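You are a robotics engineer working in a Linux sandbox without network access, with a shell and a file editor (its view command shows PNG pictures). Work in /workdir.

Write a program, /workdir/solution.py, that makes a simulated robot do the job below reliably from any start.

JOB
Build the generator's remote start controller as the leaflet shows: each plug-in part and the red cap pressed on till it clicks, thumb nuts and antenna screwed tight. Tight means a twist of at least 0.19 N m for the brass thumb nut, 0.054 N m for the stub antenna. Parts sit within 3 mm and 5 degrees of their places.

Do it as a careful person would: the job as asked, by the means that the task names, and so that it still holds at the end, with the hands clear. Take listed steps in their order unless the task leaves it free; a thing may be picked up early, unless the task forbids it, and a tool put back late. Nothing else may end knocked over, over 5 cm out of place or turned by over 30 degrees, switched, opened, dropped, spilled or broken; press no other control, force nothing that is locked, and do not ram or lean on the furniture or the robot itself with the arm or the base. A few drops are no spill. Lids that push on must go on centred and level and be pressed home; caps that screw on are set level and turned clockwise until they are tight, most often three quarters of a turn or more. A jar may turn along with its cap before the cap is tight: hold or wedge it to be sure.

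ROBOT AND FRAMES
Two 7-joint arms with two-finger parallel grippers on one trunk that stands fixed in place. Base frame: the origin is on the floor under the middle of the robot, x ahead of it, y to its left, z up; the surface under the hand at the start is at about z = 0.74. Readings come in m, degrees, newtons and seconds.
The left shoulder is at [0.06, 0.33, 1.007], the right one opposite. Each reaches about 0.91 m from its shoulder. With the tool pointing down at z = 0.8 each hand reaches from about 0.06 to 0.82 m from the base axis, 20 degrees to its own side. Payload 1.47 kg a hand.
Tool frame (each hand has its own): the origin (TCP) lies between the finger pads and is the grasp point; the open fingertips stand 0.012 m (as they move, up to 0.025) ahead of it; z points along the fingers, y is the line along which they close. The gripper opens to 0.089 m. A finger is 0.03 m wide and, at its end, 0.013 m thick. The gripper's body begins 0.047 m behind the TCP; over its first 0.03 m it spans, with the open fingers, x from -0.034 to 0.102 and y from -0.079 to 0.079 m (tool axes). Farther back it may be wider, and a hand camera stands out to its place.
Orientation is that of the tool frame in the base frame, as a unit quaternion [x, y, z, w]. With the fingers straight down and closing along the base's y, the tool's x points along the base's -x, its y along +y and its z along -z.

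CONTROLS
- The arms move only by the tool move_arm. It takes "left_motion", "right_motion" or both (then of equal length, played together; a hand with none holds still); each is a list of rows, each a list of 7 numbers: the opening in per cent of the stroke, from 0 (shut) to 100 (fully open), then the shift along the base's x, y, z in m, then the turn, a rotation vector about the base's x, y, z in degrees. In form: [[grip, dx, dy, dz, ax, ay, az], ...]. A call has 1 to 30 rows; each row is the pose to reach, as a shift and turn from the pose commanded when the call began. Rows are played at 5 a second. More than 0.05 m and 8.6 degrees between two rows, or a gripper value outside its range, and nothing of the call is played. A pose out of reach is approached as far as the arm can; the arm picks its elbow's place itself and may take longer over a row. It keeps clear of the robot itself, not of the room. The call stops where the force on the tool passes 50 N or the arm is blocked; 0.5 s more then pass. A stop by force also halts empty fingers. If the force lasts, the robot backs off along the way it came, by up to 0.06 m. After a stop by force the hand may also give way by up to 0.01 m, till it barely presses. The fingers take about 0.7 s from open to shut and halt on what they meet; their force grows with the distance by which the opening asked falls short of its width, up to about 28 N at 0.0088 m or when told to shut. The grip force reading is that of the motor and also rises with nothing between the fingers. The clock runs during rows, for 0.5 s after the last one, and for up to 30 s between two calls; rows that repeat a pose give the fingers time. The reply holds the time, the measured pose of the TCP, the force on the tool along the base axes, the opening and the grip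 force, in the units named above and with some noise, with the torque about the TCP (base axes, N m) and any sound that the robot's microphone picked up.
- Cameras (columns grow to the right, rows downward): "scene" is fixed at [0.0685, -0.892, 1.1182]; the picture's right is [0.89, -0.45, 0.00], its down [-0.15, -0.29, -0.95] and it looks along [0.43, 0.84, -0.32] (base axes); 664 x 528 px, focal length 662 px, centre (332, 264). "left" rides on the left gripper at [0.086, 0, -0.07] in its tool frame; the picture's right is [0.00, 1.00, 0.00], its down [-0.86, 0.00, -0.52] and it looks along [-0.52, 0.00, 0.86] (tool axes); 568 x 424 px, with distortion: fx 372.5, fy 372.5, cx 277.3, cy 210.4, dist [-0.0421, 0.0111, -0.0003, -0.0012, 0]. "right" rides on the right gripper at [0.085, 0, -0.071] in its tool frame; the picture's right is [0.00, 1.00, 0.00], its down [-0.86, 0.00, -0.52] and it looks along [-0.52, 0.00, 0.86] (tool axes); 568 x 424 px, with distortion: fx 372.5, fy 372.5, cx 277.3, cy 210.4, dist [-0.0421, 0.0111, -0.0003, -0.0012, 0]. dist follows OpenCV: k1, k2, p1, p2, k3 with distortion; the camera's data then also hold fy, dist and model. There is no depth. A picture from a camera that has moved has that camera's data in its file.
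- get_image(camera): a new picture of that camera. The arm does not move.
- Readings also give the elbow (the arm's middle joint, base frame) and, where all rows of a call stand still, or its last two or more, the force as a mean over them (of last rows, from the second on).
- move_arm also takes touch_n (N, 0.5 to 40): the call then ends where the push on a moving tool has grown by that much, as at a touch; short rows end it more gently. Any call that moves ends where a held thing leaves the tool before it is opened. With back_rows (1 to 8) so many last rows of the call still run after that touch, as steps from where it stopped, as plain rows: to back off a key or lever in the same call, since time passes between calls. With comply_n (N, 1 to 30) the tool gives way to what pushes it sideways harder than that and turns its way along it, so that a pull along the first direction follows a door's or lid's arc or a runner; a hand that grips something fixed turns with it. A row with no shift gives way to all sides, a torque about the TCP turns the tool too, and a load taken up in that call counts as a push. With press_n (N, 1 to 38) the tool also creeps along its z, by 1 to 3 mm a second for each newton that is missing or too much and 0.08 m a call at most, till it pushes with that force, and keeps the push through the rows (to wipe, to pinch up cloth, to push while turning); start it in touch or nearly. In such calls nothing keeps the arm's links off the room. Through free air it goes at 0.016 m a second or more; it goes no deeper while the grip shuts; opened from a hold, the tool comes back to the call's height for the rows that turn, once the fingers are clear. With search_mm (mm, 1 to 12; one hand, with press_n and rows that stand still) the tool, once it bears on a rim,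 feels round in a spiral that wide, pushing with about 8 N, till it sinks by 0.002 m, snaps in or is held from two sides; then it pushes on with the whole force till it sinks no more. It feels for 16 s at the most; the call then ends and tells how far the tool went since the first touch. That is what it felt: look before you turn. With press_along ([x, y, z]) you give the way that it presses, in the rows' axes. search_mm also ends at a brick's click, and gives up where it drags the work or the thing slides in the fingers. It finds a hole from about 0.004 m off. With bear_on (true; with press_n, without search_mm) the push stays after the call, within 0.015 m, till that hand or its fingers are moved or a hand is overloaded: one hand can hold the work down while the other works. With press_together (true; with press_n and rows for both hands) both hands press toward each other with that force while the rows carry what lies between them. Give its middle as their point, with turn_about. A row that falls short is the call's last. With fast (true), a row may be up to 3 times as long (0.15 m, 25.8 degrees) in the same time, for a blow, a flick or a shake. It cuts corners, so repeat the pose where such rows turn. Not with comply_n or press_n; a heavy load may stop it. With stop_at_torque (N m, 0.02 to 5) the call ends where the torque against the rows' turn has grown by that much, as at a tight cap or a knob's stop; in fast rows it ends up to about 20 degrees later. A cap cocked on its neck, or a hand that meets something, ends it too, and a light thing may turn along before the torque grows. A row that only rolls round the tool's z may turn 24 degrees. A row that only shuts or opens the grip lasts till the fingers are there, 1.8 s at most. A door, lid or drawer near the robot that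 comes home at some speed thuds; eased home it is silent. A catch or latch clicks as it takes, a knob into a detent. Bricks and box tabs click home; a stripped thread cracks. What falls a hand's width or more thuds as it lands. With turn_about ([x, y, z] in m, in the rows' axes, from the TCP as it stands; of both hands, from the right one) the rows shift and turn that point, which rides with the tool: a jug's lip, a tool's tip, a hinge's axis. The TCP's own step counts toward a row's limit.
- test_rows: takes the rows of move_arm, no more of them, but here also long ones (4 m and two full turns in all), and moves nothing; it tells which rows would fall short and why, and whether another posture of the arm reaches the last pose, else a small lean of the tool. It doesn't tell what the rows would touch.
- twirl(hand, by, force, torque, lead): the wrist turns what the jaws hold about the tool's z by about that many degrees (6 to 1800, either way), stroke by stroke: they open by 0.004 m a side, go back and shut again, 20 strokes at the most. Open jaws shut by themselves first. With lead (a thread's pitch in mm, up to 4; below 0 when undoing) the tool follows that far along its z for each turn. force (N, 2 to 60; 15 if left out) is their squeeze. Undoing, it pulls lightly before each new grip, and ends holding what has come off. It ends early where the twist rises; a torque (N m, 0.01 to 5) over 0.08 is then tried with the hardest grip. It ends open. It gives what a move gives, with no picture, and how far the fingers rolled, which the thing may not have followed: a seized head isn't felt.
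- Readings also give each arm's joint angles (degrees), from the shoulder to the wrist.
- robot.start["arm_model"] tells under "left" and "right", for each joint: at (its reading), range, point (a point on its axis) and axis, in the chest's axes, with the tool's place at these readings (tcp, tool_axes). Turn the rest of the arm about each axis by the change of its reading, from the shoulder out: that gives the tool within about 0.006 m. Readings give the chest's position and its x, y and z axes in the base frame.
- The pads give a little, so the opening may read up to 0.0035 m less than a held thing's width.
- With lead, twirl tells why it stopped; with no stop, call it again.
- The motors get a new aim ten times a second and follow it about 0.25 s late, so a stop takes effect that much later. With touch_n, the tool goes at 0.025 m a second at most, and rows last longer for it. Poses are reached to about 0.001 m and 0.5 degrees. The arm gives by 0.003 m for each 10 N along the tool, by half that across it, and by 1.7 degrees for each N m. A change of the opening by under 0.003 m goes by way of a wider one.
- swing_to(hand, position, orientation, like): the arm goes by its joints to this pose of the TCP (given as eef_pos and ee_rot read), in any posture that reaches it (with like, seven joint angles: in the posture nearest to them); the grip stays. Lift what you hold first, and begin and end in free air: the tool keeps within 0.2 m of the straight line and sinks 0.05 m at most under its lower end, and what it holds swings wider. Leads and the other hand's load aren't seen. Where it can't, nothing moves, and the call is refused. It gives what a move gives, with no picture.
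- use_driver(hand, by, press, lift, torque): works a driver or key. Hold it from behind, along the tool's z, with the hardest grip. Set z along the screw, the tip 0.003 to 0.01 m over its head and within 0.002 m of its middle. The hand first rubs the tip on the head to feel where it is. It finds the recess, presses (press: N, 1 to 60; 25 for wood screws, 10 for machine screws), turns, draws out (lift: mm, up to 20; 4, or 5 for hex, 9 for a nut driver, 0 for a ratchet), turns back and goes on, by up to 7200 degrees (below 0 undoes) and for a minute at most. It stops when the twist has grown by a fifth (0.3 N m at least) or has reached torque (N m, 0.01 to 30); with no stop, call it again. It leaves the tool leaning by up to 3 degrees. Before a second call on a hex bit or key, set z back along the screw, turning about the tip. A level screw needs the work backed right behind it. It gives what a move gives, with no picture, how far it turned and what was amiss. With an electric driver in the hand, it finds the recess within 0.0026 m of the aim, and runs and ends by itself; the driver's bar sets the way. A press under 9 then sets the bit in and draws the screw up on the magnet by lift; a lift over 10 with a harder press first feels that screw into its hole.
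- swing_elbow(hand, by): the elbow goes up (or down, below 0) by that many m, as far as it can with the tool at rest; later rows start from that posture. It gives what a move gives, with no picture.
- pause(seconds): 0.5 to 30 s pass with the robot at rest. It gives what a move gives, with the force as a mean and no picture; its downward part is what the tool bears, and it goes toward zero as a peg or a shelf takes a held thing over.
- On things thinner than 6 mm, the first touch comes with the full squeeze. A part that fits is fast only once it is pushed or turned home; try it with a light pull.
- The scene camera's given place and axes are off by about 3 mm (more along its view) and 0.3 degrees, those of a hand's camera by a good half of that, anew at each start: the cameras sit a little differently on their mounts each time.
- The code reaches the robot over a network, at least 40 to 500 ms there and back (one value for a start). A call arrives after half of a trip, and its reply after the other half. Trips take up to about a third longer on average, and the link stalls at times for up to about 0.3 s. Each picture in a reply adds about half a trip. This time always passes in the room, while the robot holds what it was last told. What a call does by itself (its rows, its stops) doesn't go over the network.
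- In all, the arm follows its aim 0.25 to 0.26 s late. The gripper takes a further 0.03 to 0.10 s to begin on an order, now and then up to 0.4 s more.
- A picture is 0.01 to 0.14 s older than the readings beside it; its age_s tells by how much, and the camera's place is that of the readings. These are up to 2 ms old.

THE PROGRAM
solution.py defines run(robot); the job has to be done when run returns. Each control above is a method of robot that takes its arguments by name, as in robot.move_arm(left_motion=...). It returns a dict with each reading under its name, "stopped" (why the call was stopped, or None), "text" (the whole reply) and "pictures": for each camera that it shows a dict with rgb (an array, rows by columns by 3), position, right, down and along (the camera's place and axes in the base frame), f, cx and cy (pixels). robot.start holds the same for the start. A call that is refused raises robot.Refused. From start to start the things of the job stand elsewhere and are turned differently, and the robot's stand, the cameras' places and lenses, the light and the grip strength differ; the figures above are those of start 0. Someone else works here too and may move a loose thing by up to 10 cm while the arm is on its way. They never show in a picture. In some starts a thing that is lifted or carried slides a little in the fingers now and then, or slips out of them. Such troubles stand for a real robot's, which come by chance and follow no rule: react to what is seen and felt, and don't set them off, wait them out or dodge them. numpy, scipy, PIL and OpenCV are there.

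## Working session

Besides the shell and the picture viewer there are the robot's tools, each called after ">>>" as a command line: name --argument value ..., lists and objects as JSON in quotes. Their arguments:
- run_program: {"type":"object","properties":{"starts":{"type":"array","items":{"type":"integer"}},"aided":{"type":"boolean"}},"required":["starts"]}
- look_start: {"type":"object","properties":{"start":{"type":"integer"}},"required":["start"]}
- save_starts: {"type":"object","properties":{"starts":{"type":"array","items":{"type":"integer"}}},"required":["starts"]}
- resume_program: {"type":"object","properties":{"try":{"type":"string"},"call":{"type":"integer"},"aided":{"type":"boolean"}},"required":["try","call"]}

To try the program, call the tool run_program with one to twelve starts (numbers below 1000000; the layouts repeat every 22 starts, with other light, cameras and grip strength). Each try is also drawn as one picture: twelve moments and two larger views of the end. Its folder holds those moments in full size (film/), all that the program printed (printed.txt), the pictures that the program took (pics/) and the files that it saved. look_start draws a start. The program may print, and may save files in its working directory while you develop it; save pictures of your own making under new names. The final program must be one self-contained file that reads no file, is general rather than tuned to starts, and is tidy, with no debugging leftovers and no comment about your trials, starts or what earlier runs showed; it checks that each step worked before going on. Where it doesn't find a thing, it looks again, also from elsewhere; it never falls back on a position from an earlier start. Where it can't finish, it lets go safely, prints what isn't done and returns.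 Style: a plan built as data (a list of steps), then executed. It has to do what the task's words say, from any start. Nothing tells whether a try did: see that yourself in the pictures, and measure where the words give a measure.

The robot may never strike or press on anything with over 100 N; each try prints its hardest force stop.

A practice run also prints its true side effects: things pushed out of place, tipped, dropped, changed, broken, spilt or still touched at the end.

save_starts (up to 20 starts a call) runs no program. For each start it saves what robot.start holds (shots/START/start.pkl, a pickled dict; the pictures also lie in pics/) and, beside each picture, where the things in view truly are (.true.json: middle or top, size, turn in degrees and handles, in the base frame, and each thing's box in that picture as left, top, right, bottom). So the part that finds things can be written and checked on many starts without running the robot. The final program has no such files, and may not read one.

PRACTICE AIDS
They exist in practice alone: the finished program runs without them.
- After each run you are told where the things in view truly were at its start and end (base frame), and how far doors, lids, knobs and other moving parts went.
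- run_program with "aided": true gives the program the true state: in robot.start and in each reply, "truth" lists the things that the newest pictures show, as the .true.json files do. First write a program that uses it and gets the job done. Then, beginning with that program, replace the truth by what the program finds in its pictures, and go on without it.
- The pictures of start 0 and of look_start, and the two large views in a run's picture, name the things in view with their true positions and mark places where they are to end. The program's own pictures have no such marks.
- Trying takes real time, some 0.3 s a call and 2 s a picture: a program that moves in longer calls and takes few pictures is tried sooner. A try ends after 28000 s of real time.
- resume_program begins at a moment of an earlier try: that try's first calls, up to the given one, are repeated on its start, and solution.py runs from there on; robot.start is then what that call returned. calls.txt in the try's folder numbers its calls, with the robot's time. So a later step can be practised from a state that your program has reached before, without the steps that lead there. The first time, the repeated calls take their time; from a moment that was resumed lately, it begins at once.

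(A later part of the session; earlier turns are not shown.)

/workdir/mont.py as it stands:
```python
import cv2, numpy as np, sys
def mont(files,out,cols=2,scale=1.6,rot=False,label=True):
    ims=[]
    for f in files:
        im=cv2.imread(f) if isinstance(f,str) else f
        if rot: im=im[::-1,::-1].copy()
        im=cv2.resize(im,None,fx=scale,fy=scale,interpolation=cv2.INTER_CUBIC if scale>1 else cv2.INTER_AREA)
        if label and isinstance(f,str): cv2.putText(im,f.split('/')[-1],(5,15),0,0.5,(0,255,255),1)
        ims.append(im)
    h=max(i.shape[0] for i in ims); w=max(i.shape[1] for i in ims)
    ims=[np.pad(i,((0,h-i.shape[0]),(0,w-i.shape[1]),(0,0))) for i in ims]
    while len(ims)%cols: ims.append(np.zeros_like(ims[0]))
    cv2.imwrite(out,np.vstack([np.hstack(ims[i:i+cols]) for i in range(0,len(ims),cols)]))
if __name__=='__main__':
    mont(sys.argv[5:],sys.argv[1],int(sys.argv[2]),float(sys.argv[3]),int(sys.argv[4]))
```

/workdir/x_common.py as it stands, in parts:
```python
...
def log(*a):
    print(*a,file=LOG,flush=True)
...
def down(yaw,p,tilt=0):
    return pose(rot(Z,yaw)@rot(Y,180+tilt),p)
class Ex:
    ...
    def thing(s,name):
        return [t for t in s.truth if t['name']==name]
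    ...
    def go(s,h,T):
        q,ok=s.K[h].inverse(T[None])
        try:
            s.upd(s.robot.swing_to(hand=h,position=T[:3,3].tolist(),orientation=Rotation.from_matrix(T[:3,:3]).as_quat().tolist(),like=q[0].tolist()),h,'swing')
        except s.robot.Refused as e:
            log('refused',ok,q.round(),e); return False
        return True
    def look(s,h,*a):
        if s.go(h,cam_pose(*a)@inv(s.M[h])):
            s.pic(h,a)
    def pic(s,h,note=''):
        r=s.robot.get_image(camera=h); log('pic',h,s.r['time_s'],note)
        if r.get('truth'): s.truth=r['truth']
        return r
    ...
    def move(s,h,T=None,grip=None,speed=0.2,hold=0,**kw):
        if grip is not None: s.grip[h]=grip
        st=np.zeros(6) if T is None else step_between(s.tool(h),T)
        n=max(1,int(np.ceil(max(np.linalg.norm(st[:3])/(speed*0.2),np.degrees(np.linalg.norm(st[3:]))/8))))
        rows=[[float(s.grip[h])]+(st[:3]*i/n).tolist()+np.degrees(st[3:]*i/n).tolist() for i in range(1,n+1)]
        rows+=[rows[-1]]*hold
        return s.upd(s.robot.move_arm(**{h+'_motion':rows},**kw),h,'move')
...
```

View /workdir/v/a.png

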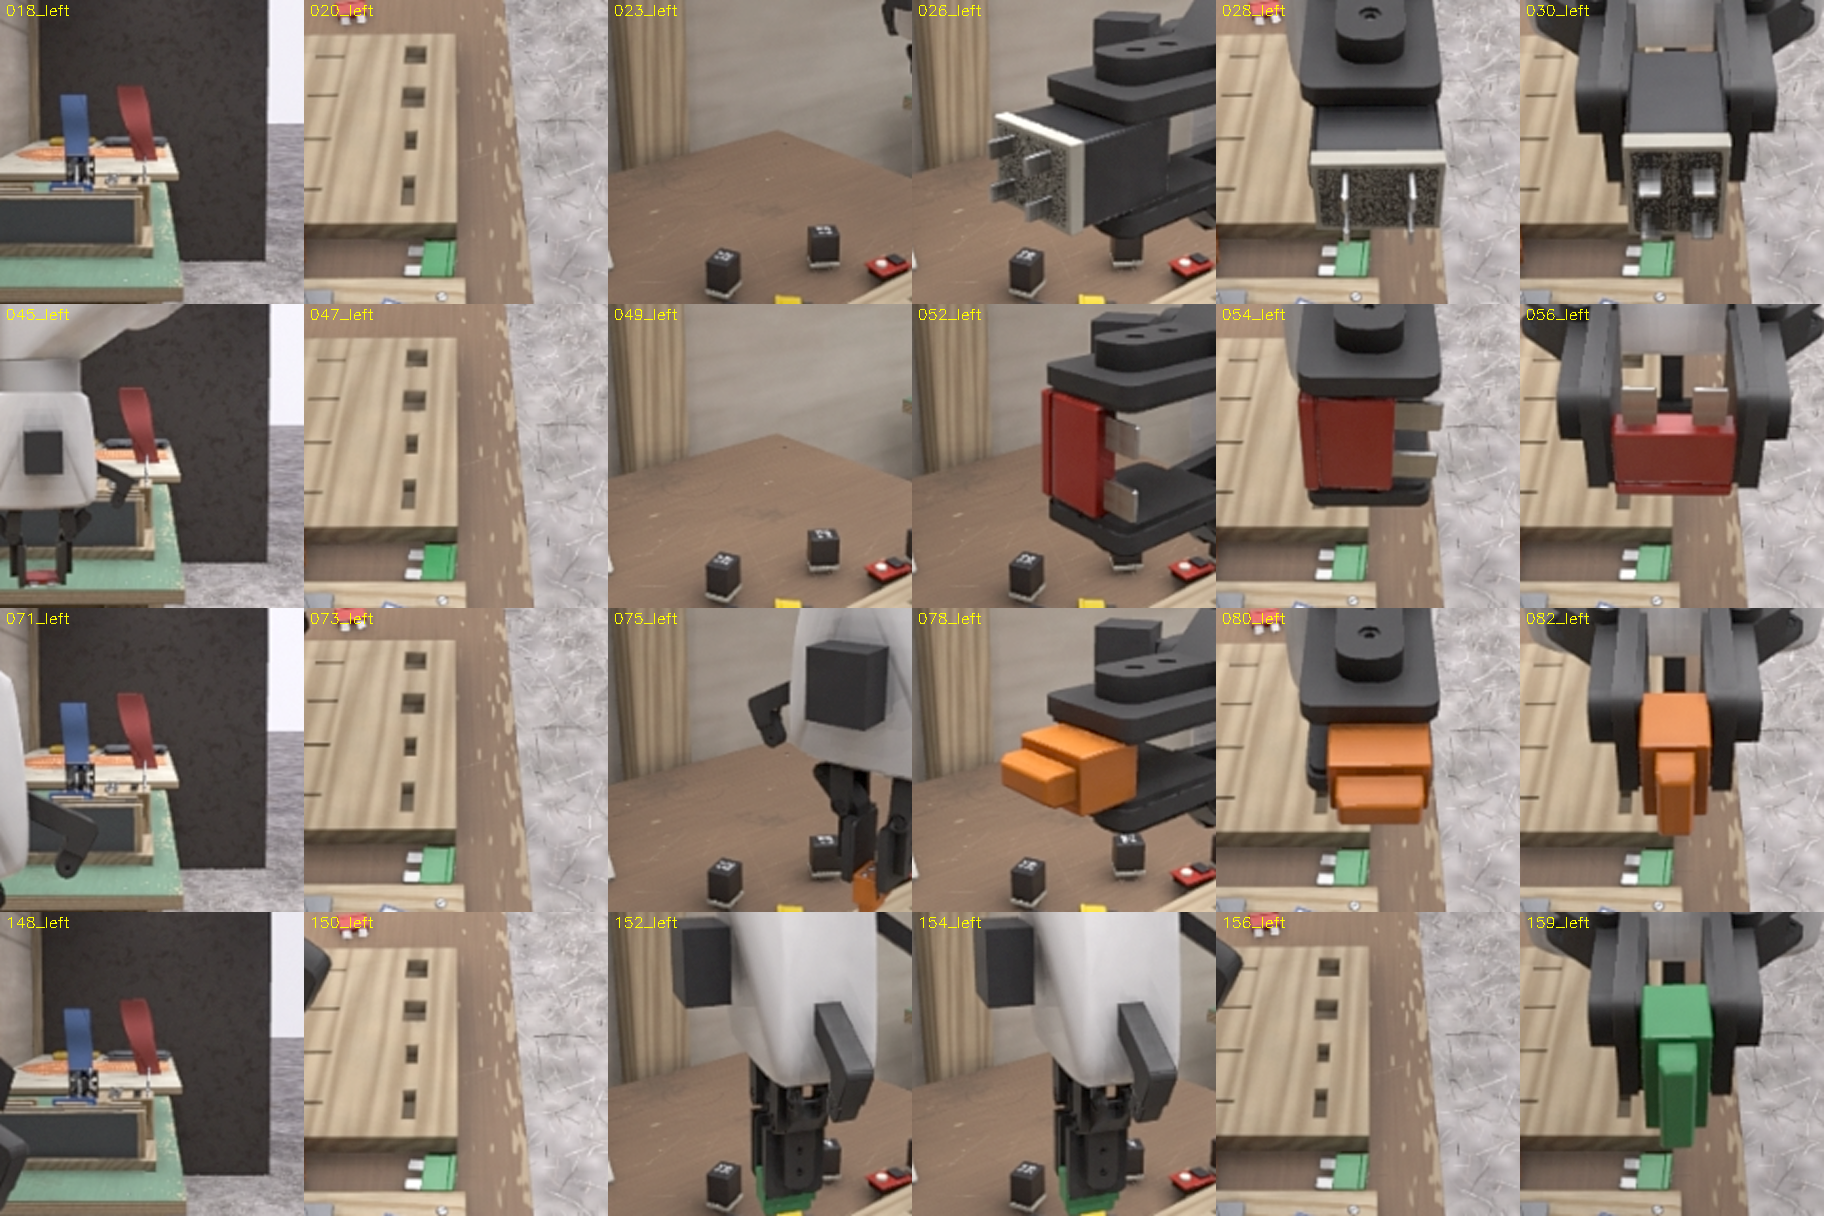

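View /workdir/v/b.png

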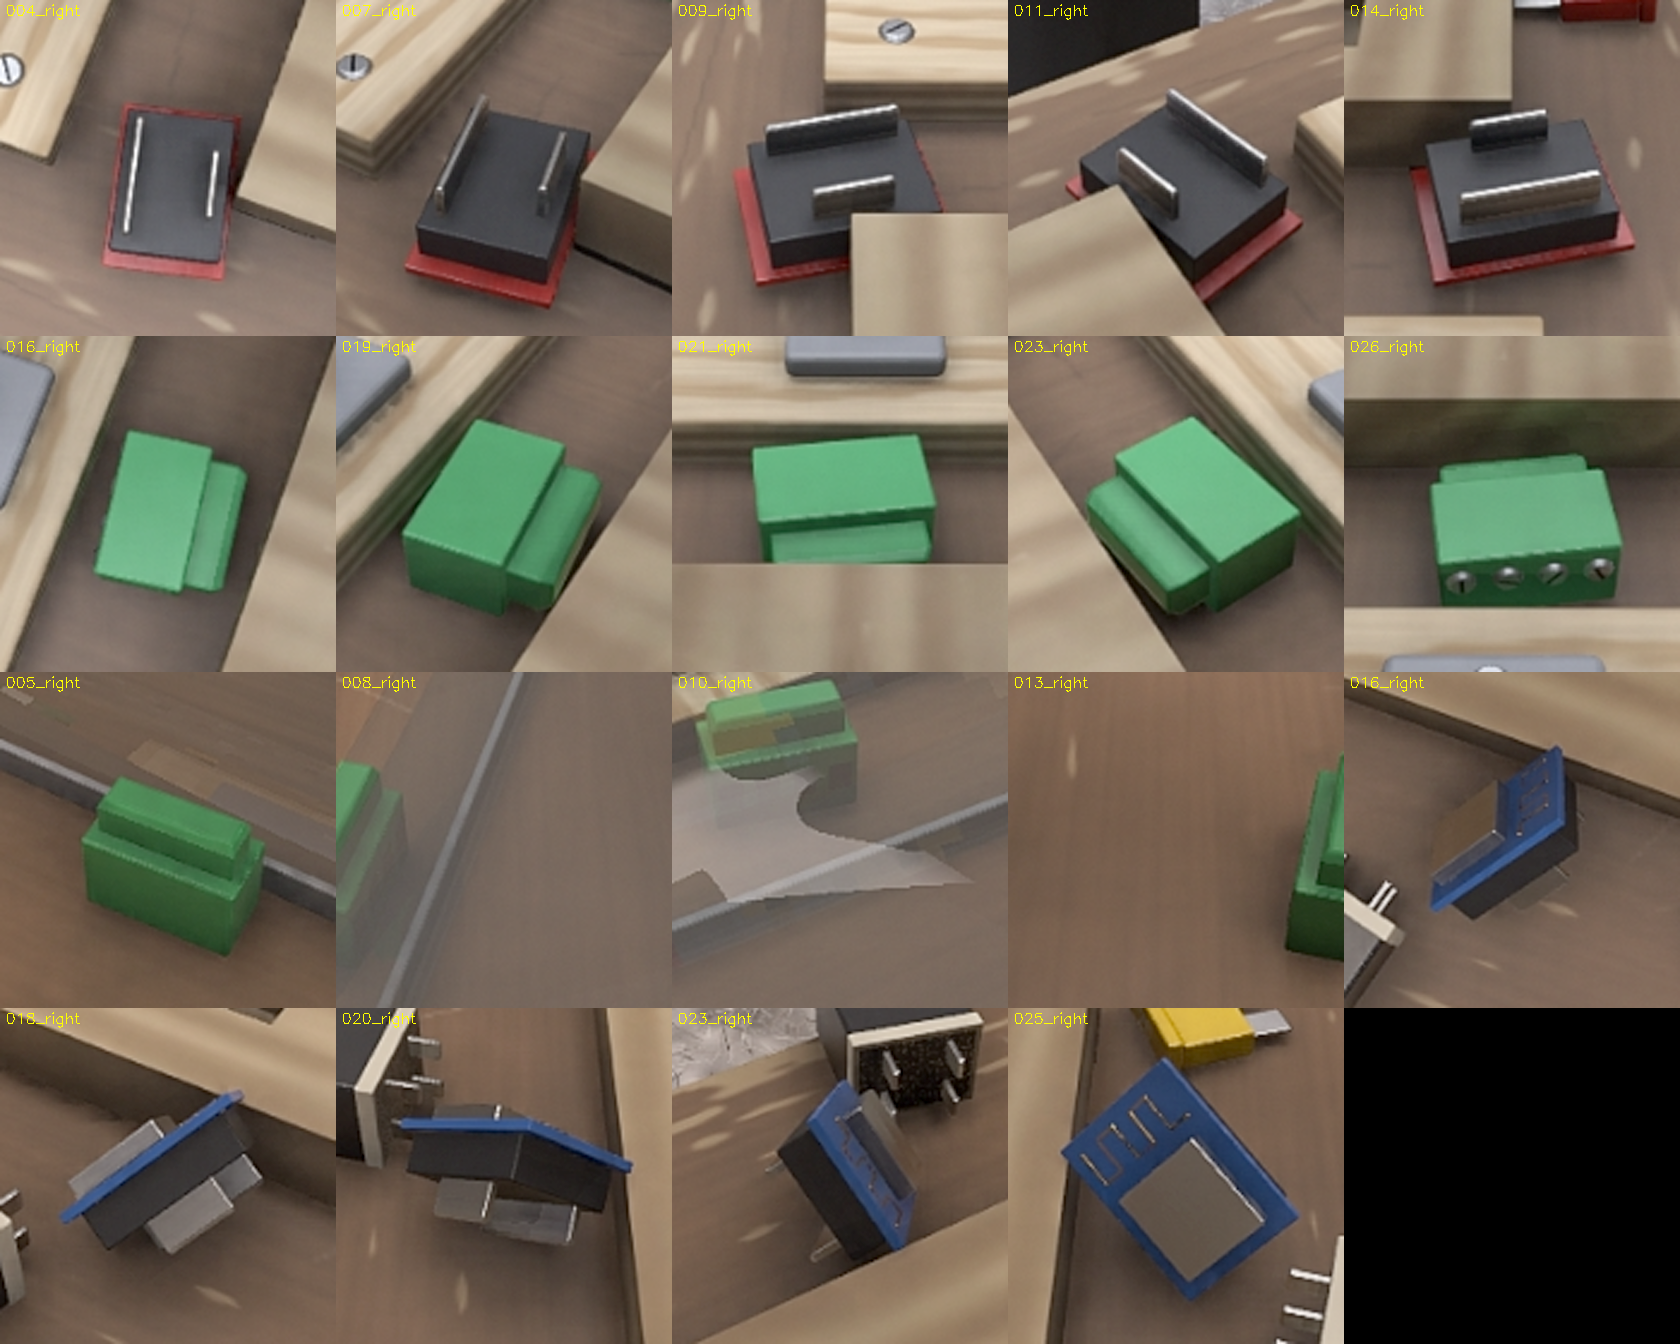

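```bash
cd /workdir && cat > x_geo2.py <<'EOF'
def run(robot):
    e=Ex(robot)
    import os
    st=int(os.getcwd().split('start')[-1])
    cc=e.thing('clear cover')[0]['centre']; bx,by=0.495,0.05
    def orbit(h,c,azs,d=0.16,el=45):
        e.look(h,c,0.18,85,azs[0])
        for az in azs: e.look(h,c,d,el,az)
    C=lambda n,i=0:e.thing(n)[i]['centre']
    def cal(h,s):
        e.look(h,[bx,by,0.755],0.28,88,-s*90)
        for az in (0,-s*90,-s*170): e.look(h,[bx,by,0.755],0.25,45,az)
        e.look(h,[bx,by,0.755],0.2,30,0)
    T={n:[t['centre'] for t in e.thing(n)] for n in set(t['name'] for t in e.truth)}
    log(T)
    if st in (22,44):
        e.go('left',down(-30,(0.4,0.4,1.05)))
        cal('right',-1)
    if st==22:
        e.look('right',[0.51,-0.27,0.758],0.3,88,0)
        for az in (0,90,180,-90): e.look('right',[0.51,-0.27,0.758],0.26,45,az)
        for x in (0.43,0.51,0.59): e.look('right',[x,-0.27,0.758],0.17,70,0)
        orbit('right',[0.502,-0.438,0.76],(-90,0,90,180))
        orbit('right',[0.404,-0.443,0.75],(180,90,0,-90))
        orbit('right',[0.468,-0.409,0.744],(-45,45,135))
    if st==44:
        orbit('right',[0.659,-0.346,0.75],(90,30,-30,-90))
        orbit('right',[0.709,-0.306,0.753],(-60,0,60))
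        orbit('right',[0.715,-0.227,0.753],(70,20,-40))
        orbit('right',[0.672,-0.228,0.744],(-40,20,70))
    if st==66:
        e.go('right',down(30,(0.4,-0.4,1.05)))
        cal('left',1)
        orbit('left',[0.481,0.096,0.763],(-150,-70,10),el=33)
        orbit('left',[0.736,0.469,0.752],(40,-20,-70),el=40)
        for az in (-70,-20,30): e.look('left',[0.669,0.423,0.8],0.2,35,az)
        for az in (30,-30,-90): e.look('left',[0.64,0.36,0.758],0.27,55,az)
        for c,d,el,az in (([0,0,0.8],0.3,60,0),([0,0,0.8],0.3,35,0),([0,0,0.8],0.25,55,-70),([0,0.12,0.76],0.25,55,-40),([-0.04,0.07,0.82],0.16,35,-20),([0.05,-0.07,0.82],0.18,30,-20),([0,0,0.82],0.16,35,-10),([0,0,0.82],0.18,35,-80),([0,0,0.8],0.28,80,-90)):
            e.look('left',np.array([cc[0],cc[1],0])+c,d,el,az)
    if st==88:
        e.go('right',down(30,(0.4,-0.4,1.05)))
        cal('left',1)
        e.go('left',down(0,(0.47,0.05,0.83)))
        for g in (100,75,50,35,25,15,0):
            e.move('left',grip=g); e.pic('left',g)
        e.go('left',down(-90,(0.42,0.35,1.0)))
        e.move('left',grip=100)
        for yaw in (0,90,180):
            e.go('right',down(yaw,(0.45,-0.08,0.92)))
            for g in (100,30):
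                e.move('right',grip=g)
                e.look('left',[0.45,-0.08,1.0],0.36,2,-90)
EOF
cat src/a_geom.py src/kin.py x_common.py x_geo2.py > solution.py
```

```text
(no output)
```

>>> run_program --starts '[22,44,66,88]' --aided true

```text
start 22: the program ran to its end; ended at 102 s after 55 calls; force stops 0; side effects: none; picture: runs/006_start22/film.png
truly, at the start (base frame, m): circuit board middle [0.454, 0.464, 0.755], turned -179.0 degrees; clear cover middle [0.725, 0.062, 0.785], turned -87.0 degrees; cube relay middle [0.647, -0.394, 0.76], turned -2.0 degrees; cube relay middle [0.721, -0.15, 0.76], turned -165.0 degrees; cube relay middle [0.615, 0.061, 0.754], turned 87.0 degrees; cube relay middle [0.502, -0.438, 0.76], turned 30.0 degrees; yellow blade fuse middle [0.377, -0.125, 0.744], turned -155.0 degrees; green blade fuse middle [0.672, -0.228, 0.744], turned 120.0 degrees; red blade fuse middle [0.383, -0.293, 0.744], turned -179.0 degrees; blue blade fuse middle [0.468, -0.409, 0.744], turned -158.0 degrees; green terminal block middle [0.715, -0.227, 0.753], turned 114.0 degrees; orange terminal block middle [0.709, -0.306, 0.753], turned -39.0 degrees; blue wireless module middle [0.404, -0.443, 0.75], turned -158.0 degrees; red timer module middle [0.659, -0.346, 0.75], turned -101.0 degrees; stub antenna middle [0.669, 0.423, 0.8], turned -88.0 degrees; red mushroom cap middle [0.736, 0.469, 0.752], turned 96.0 degrees
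truly, at the end (base frame, m): circuit board middle [0.454, 0.464, 0.755], turned -179.0 degrees; clear cover middle [0.725, 0.062, 0.785], turned -87.0 degrees; cube relay middle [0.647, -0.394, 0.76], turned -2.0 degrees; cube relay middle [0.721, -0.15, 0.76], turned -165.0 degrees; cube relay middle [0.615, 0.061, 0.754], turned 87.0 degrees; cube relay middle [0.502, -0.438, 0.76], turned 30.0 degrees; yellow blade fuse middle [0.377, -0.125, 0.744], turned -155.0 degrees; green blade fuse middle [0.672, -0.228, 0.744], turned 120.0 degrees; red blade fuse middle [0.383, -0.293, 0.744], turned -179.0 degrees; blue blade fuse middle [0.468, -0.409, 0.744], turned -158.0 degrees; green terminal block middle [0.715, -0.227, 0.753], turned 114.0 degrees; orange terminal block middle [0.709, -0.306, 0.753], turned -39.0 degrees; blue wireless module middle [0.404, -0.443, 0.75], turned -158.0 degrees; red timer module middle [0.659, -0.346, 0.75], turned -101.0 degrees; stub antenna middle [0.669, 0.423, 0.8], turned -88.0 degrees; red mushroom cap middle [0.736, 0.469, 0.752], turned 96.0 degrees

start 44: the program ran to its end; ended at 87 s after 43 calls; force stops 0; side effects: none; picture: runs/006_start44/film.png
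truly, at the start (base frame, m): circuit board middle [0.454, 0.464, 0.755], turned -179.0 degrees; clear cover middle [0.725, 0.062, 0.785], turned -87.0 degrees; cube relay middle [0.647, -0.394, 0.76], turned -2.0 degrees; cube relay middle [0.721, -0.15, 0.76], turned -165.0 degrees; cube relay middle [0.615, 0.061, 0.754], turned 87.0 degrees; cube relay middle [0.502, -0.438, 0.76], turned 30.0 degrees; yellow blade fuse middle [0.377, -0.125, 0.744], turned -155.0 degrees; green blade fuse middle [0.672, -0.228, 0.744], turned 120.0 degrees; red blade fuse middle [0.383, -0.293, 0.744], turned -179.0 degrees; blue blade fuse middle [0.468, -0.409, 0.744], turned -158.0 degrees; green terminal block middle [0.715, -0.227, 0.753], turned 114.0 degrees; orange terminal block middle [0.709, -0.306, 0.753], turned -39.0 degrees; blue wireless module middle [0.404, -0.443, 0.75], turned -158.0 degrees; red timer module middle [0.659, -0.346, 0.75], turned -101.0 degrees; stub antenna middle [0.669, 0.423, 0.8], turned -88.0 degrees; red mushroom cap middle [0.736, 0.469, 0.752], turned 96.0 degrees
truly, at the end (base frame, m): circuit board middle [0.454, 0.464, 0.755], turned -179.0 degrees; clear cover middle [0.725, 0.062, 0.785], turned -87.0 degrees; cube relay middle [0.647, -0.394, 0.76], turned -2.0 degrees; cube relay middle [0.721, -0.15, 0.76], turned -165.0 degrees; cube relay middle [0.615, 0.061, 0.754], turned 87.0 degrees; yellow blade fuse middle [0.377, -0.125, 0.744], turned -155.0 degrees; green blade fuse middle [0.672, -0.228, 0.744], turned 120.0 degrees; green terminal block middle [0.715, -0.227, 0.753], turned 114.0 degrees; orange terminal block middle [0.709, -0.306, 0.753], turned -39.0 degrees; red timer module middle [0.659, -0.346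, 0.75], turned -101.0 degrees; stub antenna middle [0.669, 0.423, 0.8], turned -88.0 degrees; red mushroom cap middle [0.736, 0.469, 0.752], turned 96.0 degrees; brass thumb nut middle [0.661, 0.326, 0.766], turned 41.0 degrees; brass thumb nut middle [0.557, 0.165, 0.765], turned 37.0 degrees; brass thumb nut middle [0.376, 0.304, 0.747], turned 169.0 degrees; brass thumb nut middle [0.481, 0.094, 0.765], turned -79.0 degrees

start 66: the program ran to its end; ended at 106 s after 55 calls; force stops 0; side effects: none; picture: runs/006_start66/film.png
truly, at the start (base frame, m): circuit board middle [0.454, 0.464, 0.755], turned -179.0 degrees; clear cover middle [0.725, 0.062, 0.785], turned -87.0 degrees; cube relay middle [0.647, -0.394, 0.76], turned -2.0 degrees; cube relay middle [0.721, -0.15, 0.76], turned -165.0 degrees; cube relay middle [0.615, 0.061, 0.754], turned 87.0 degrees; cube relay middle [0.502, -0.438, 0.76], turned 30.0 degrees; yellow blade fuse middle [0.377, -0.125, 0.744], turned -155.0 degrees; green blade fuse middle [0.672, -0.228, 0.744], turned 120.0 degrees; red blade fuse middle [0.383, -0.293, 0.744], turned -179.0 degrees; blue blade fuse middle [0.468, -0.409, 0.744], turned -158.0 degrees; green terminal block middle [0.715, -0.227, 0.753], turned 114.0 degrees; orange terminal block middle [0.709, -0.306, 0.753], turned -39.0 degrees; blue wireless module middle [0.404, -0.443, 0.75], turned -158.0 degrees; red timer module middle [0.659, -0.346, 0.75], turned -101.0 degrees; stub antenna middle [0.669, 0.423, 0.8], turned -88.0 degrees; red mushroom cap middle [0.736, 0.469, 0.752], turned 96.0 degrees
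truly, at the end (base frame, m): circuit board middle [0.454, 0.464, 0.755], turned -179.0 degrees; clear cover middle [0.725, 0.062, 0.785], turned -87.0 degrees; cube relay middle [0.647, -0.394, 0.76], turned -2.0 degrees; cube relay middle [0.721, -0.15, 0.76], turned -165.0 degrees; cube relay middle [0.615, 0.061, 0.754], turned 87.0 degrees; cube relay middle [0.502, -0.438, 0.76], turned 30.0 degrees; yellow blade fuse middle [0.377, -0.125, 0.744], turned -155.0 degrees; green blade fuse middle [0.672, -0.228, 0.744], turned 120.0 degrees; red blade fuse middle [0.383, -0.293, 0.744], turned -179.0 degrees; blue blade fuse middle [0.468, -0.409, 0.744], turned -158.0 degrees; green terminal block middle [0.715, -0.227, 0.753], turned 114.0 degrees; orange terminal block middle [0.709, -0.306, 0.753], turned -39.0 degrees; blue wireless module middle [0.404, -0.443, 0.75], turned -158.0 degrees; red timer module middle [0.659, -0.346, 0.75], turned -101.0 degrees; stub antenna middle [0.681, 0.408, 0.8], turned -75.0 degrees; red mushroom cap middle [0.736, 0.469, 0.752], turned 96.0 degrees

start 88: the program ran to its end; ended at 80 s after 49 calls; force stops 0; side effects: none; picture: runs/006_start88/film.png
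truly, at the start (base frame, m): circuit board middle [0.454, 0.464, 0.755], turned -179.0 degrees; clear cover middle [0.725, 0.062, 0.785], turned -87.0 degrees; cube relay middle [0.647, -0.394, 0.76], turned -2.0 degrees; cube relay middle [0.721, -0.15, 0.76], turned -165.0 degrees; cube relay middle [0.615, 0.061, 0.754], turned 87.0 degrees; cube relay middle [0.502, -0.438, 0.76], turned 30.0 degrees; yellow blade fuse middle [0.377, -0.125, 0.744], turned -155.0 degrees; green blade fuse middle [0.672, -0.228, 0.744], turned 120.0 degrees; red blade fuse middle [0.383, -0.293, 0.744], turned -179.0 degrees; blue blade fuse middle [0.468, -0.409, 0.744], turned -158.0 degrees; green terminal block middle [0.715, -0.227, 0.753], turned 114.0 degrees; orange terminal block middle [0.709, -0.306, 0.753], turned -39.0 degrees; blue wireless module middle [0.404, -0.443, 0.75], turned -158.0 degrees; red timer module middle [0.659, -0.346, 0.75], turned -101.0 degrees; brass thumb nut middle [0.661, 0.326, 0.766], turned 41.0 degrees; brass thumb nut middle [0.557, 0.165, 0.765], turned 37.0 degrees
truly, at the end (base frame, m): circuit board middle [0.454, 0.464, 0.755], turned -179.0 degrees; clear cover middle [0.725, 0.062, 0.785], turned -87.0 degrees; cube relay middle [0.647, -0.394, 0.76], turned -2.0 degrees; cube relay middle [0.721, -0.15, 0.76], turned -165.0 degrees; cube relay middle [0.615, 0.061, 0.754], turned 87.0 degrees; cube relay middle [0.502, -0.438, 0.76], turned 30.0 degrees; yellow blade fuse middle [0.377, -0.125, 0.744], turned -155.0 degrees; green blade fuse middle [0.672, -0.228, 0.744], turned 120.0 degrees; red blade fuse middle [0.383, -0.293, 0.744], turned -179.0 degrees; blue blade fuse middle [0.468, -0.409, 0.744], turned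 -158.0 degrees; green terminal block middle [0.715, -0.227, 0.753], turned 114.0 degrees; orange terminal block middle [0.709, -0.306, 0.753], turned -39.0 degrees; blue wireless module middle [0.404, -0.443, 0.75], turned -158.0 degrees; red timer module middle [0.659, -0.346, 0.75], turned -101.0 degrees; red mushroom cap middle [0.736, 0.469, 0.752], turned 96.0 degrees; brass thumb nut middle [0.376, 0.304, 0.747], turned 169.0 degrees
```

```bash
cd /workdir && grep -v '^swing.*None.*\[\]$' runs/006_start66/log.txt | cut -c1-150 | tail -n +2 | head -40; python mont.py v/a.png 5 0.65 1 $(ls runs/006_start66/pics/*left.png | tail -n +7)
```

```text
pic left 12.6 ([0.495, 0.05, 0.755], 0.28, 88, -90)
pic left 19.0 ([0.495, 0.05, 0.755], 0.25, 45, 0)
pic left 24.5 ([0.495, 0.05, 0.755], 0.25, 45, -90)
pic left 26.6 ([0.495, 0.05, 0.755], 0.25, 45, -170)
pic left 30.2 ([0.495, 0.05, 0.755], 0.2, 30, 0)
pic left 34.9 ([0.481, 0.096, 0.763], 0.18, 85, -150)
pic left 37.0 ([0.481, 0.096, 0.763], 0.16, 33, -150)
pic left 38.9 ([0.481, 0.096, 0.763], 0.16, 33, -70)
pic left 43.4 ([0.481, 0.096, 0.763], 0.16, 33, 10)
refused [False] [[ -13.   52.   -5.   61. -168.  -45.   23.]] it found no way there; nothing moved
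pic left 45.5 ([0.736, 0.469, 0.752], 0.16, 40, 40)
pic left 51.9 ([0.736, 0.469, 0.752], 0.16, 40, -20)
pic left 54.1 ([0.736, 0.469, 0.752], 0.16, 40, -70)
pic left 55.8 ([0.669, 0.423, 0.8], 0.2, 35, -70)
pic left 57.8 ([0.669, 0.423, 0.8], 0.2, 35, -20)
pic left 63.8 ([0.669, 0.423, 0.8], 0.2, 35, 30)
pic left 65.4 ([0.64, 0.36, 0.758], 0.27, 55, 30)
pic left 72.0 ([0.64, 0.36, 0.758], 0.27, 55, -30)
pic left 74.1 ([0.64, 0.36, 0.758], 0.27, 55, -90)
pic left 79.7 (array([0.725, 0.062, 0.8  ]), 0.3, 60, 0)
pic left 82.0 (array([0.725, 0.062, 0.8  ]), 0.3, 35, 0)
pic left 88.3 (array([0.725, 0.062, 0.8  ]), 0.25, 55, -70)
pic left 89.8 (array([0.725, 0.182, 0.76 ]), 0.25, 55, -40)
pic left 97.2 (array([0.685, 0.132, 0.82 ]), 0.16, 35, -20)
pic left 98.8 (array([ 0.775, -0.008,  0.82 ]), 0.18, 30, -20)
pic left 100.0 (array([0.725, 0.062, 0.82 ]), 0.16, 35, -10)
pic left 105.9 (array([0.725, 0.062, 0.82 ]), 0.18, 35, -80)
refused [False] [[ 49. 112.  11.  36. -95. 147.  30.]] it found no way there; nothing moved
```

View /workdir/v/a.png

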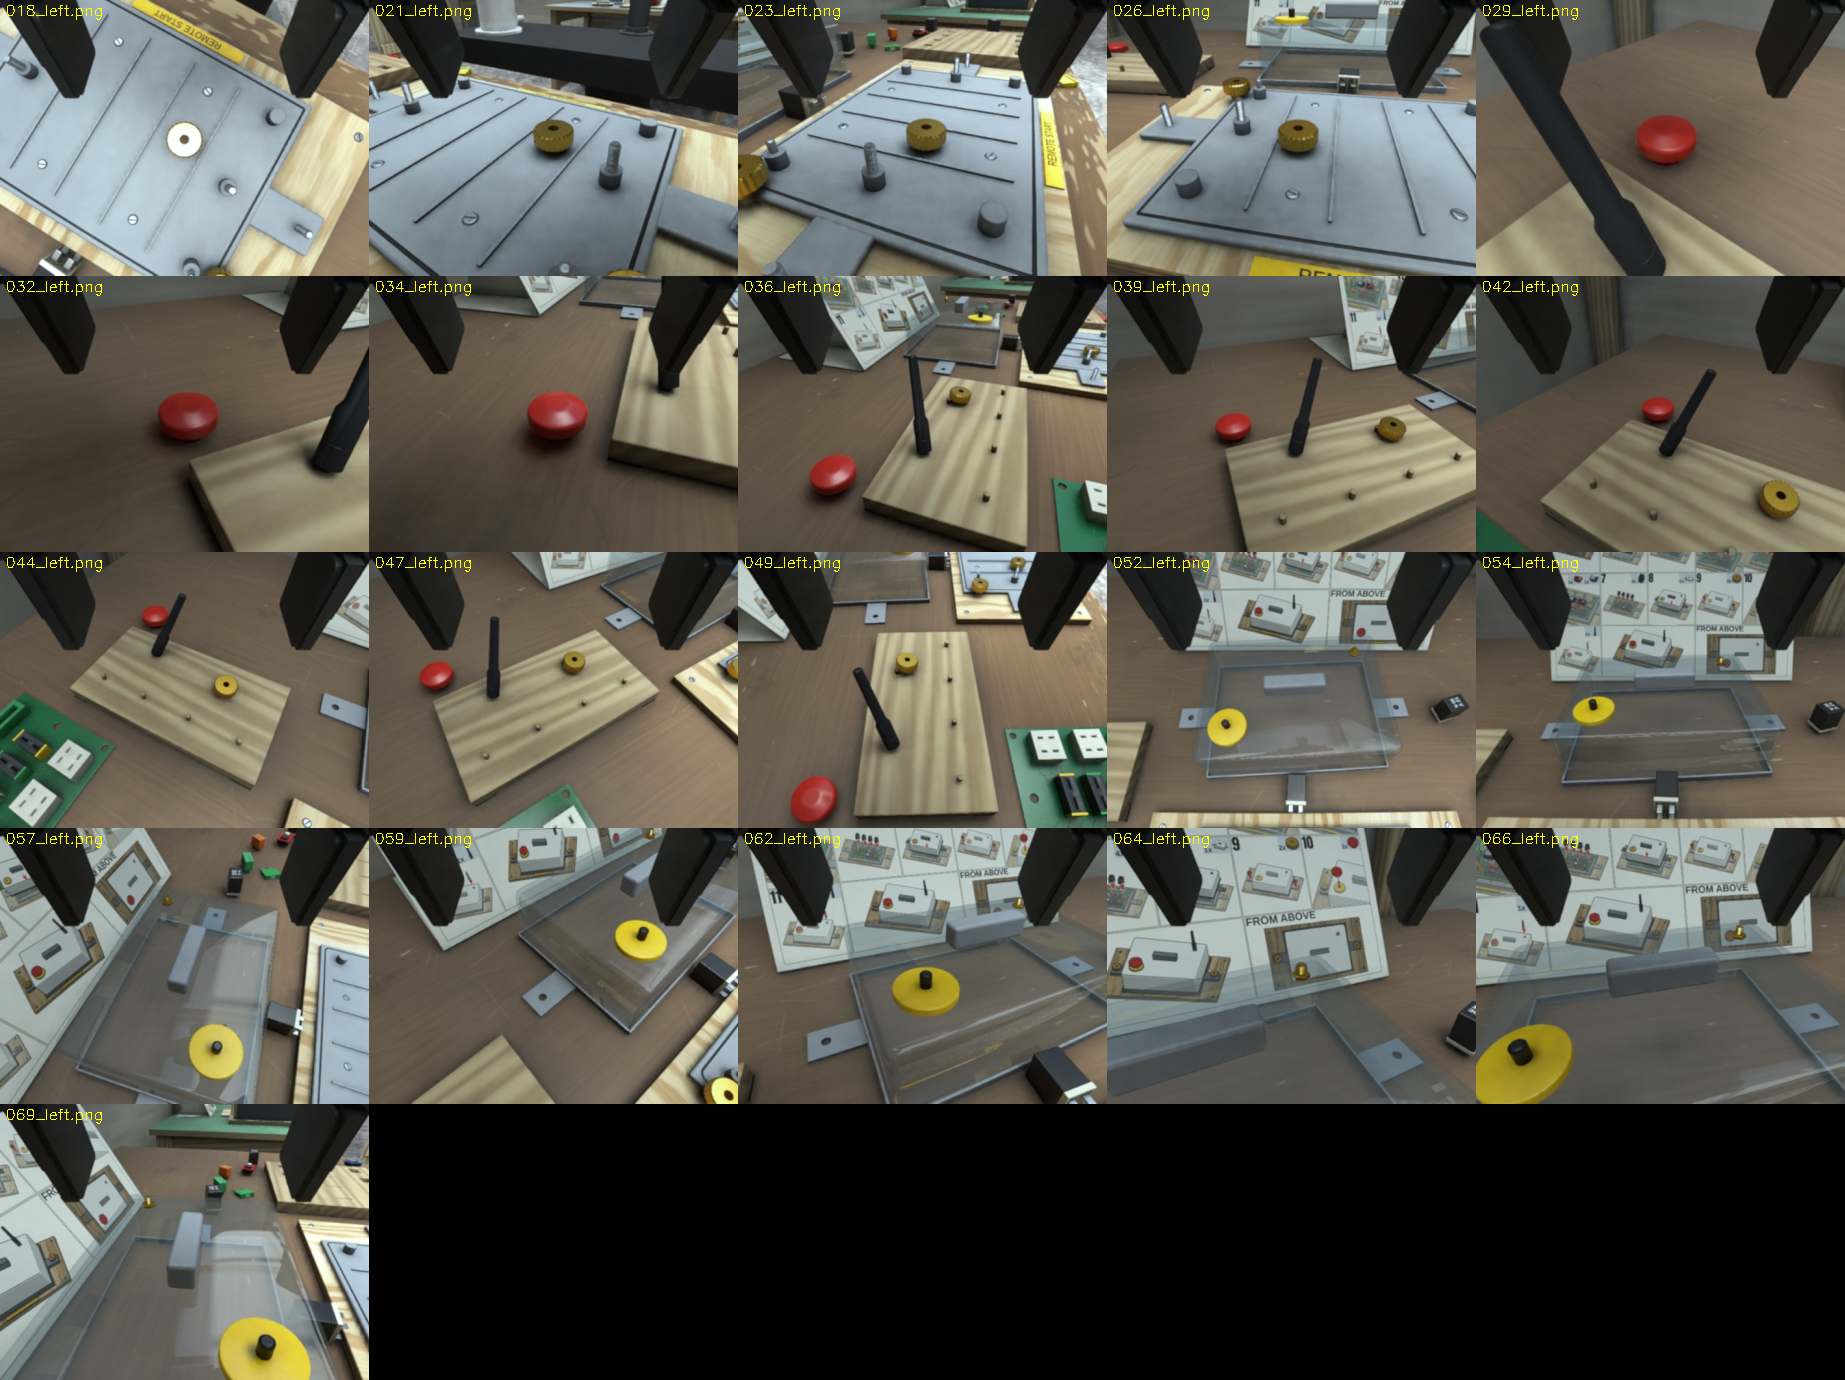

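```bash
cd /workdir && grep -v '^swing.*None.*\[\]$' runs/006_start88/log.txt | cut -c1-190 | tail -n +7 | head -40; python mont.py v/a.png 4 0.8 1 $(ls runs/006_start88/pics/*left.png | tail -n +7)
```

```text
move left 33.8 None p [0.4701, 0.0499, 0.8303] F [0.1, 0.5, 0.5] T [-0.02, 0.01, 0.0] gap 0.0891 0.0 []
pic left 33.8 100
move left 35.2 None p [0.4701, 0.0499, 0.8303] F [0.1, 0.6, 0.3] T [-0.05, 0.0, 0.03] gap 0.0668 0.2 []
pic left 35.2 75
move left 36.9 None p [0.4701, 0.0499, 0.8303] F [0.9, 0.2, -0.2] T [0.01, 0.0, 0.02] gap 0.0438 0.2 []
pic left 36.9 50
move left 38.4 None p [0.4701, 0.0499, 0.8303] F [0.9, -0.3, -0.1] T [-0.03, -0.01, 0.01] gap 0.0309 0.1 []
pic left 38.4 35
move left 39.7 None p [0.4701, 0.0499, 0.8303] F [0.1, 0.0, 1.5] T [0.03, 0.03, -0.01] gap 0.0221 0.0 []
pic left 39.7 25
move left 41.4 None p [0.4701, 0.0499, 0.8303] F [-0.1, -0.4, 0.1] T [-0.01, 0.03, -0.03] gap 0.0127 0.1 []
pic left 41.4 15
move left 42.7 None p [0.4701, 0.0499, 0.8303] F [-0.2, 0.6, 0.5] T [-0.01, 0.01, 0.01] gap 0.0001 22.7 []
pic left 42.7 0
move left 49.4 None p [0.4198, 0.35, 1.0] F [-0.1, -0.2, -0.9] T [0.02, 0.0, -0.02] gap 0.0887 0.0 []
move right 56.3 None p [0.4501, -0.08, 0.9203] F [0.8, 0.7, 0.3] T [0.01, 0.0, -0.03] gap 0.089 0.0 []
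pic left 58.1 ([0.45, -0.08, 1.0], 0.36, 2, -90)
move right 59.8 None p [0.4501, -0.08, 0.9203] F [0.5, -0.1, -0.4] T [-0.02, -0.02, -0.01] gap 0.0268 0.1 []
pic left 60.7 ([0.45, -0.08, 1.0], 0.36, 2, -90)
move right 68.5 None p [0.4497, -0.08, 0.9202] F [0.7, 0.6, 0.1] T [0.03, 0.05, 0.03] gap 0.0889 0.0 []
pic left 69.4 ([0.45, -0.08, 1.0], 0.36, 2, -90)
move right 70.9 None p [0.4497, -0.08, 0.9202] F [0.1, 0.4, -0.7] T [-0.02, -0.02, 0.01] gap 0.0264 0.0 []
pic left 71.9 ([0.45, -0.08, 1.0], 0.36, 2, -90)
move right 76.2 None p [0.4501, -0.0798, 0.9204] F [0.0, -0.7, 0.5] T [0.02, 0.03, 0.0] gap 0.0885 0.0 []
pic left 77.1 ([0.45, -0.08, 1.0], 0.36, 2, -90)
move right 78.8 None p [0.4501, -0.0798, 0.9204] F [-0.9, 0.0, 0.9] T [0.02, 0.01, 0.03] gap 0.0266 0.0 []
pic left 79.7 ([0.45, -0.08, 1.0], 0.36, 2, -90)
```

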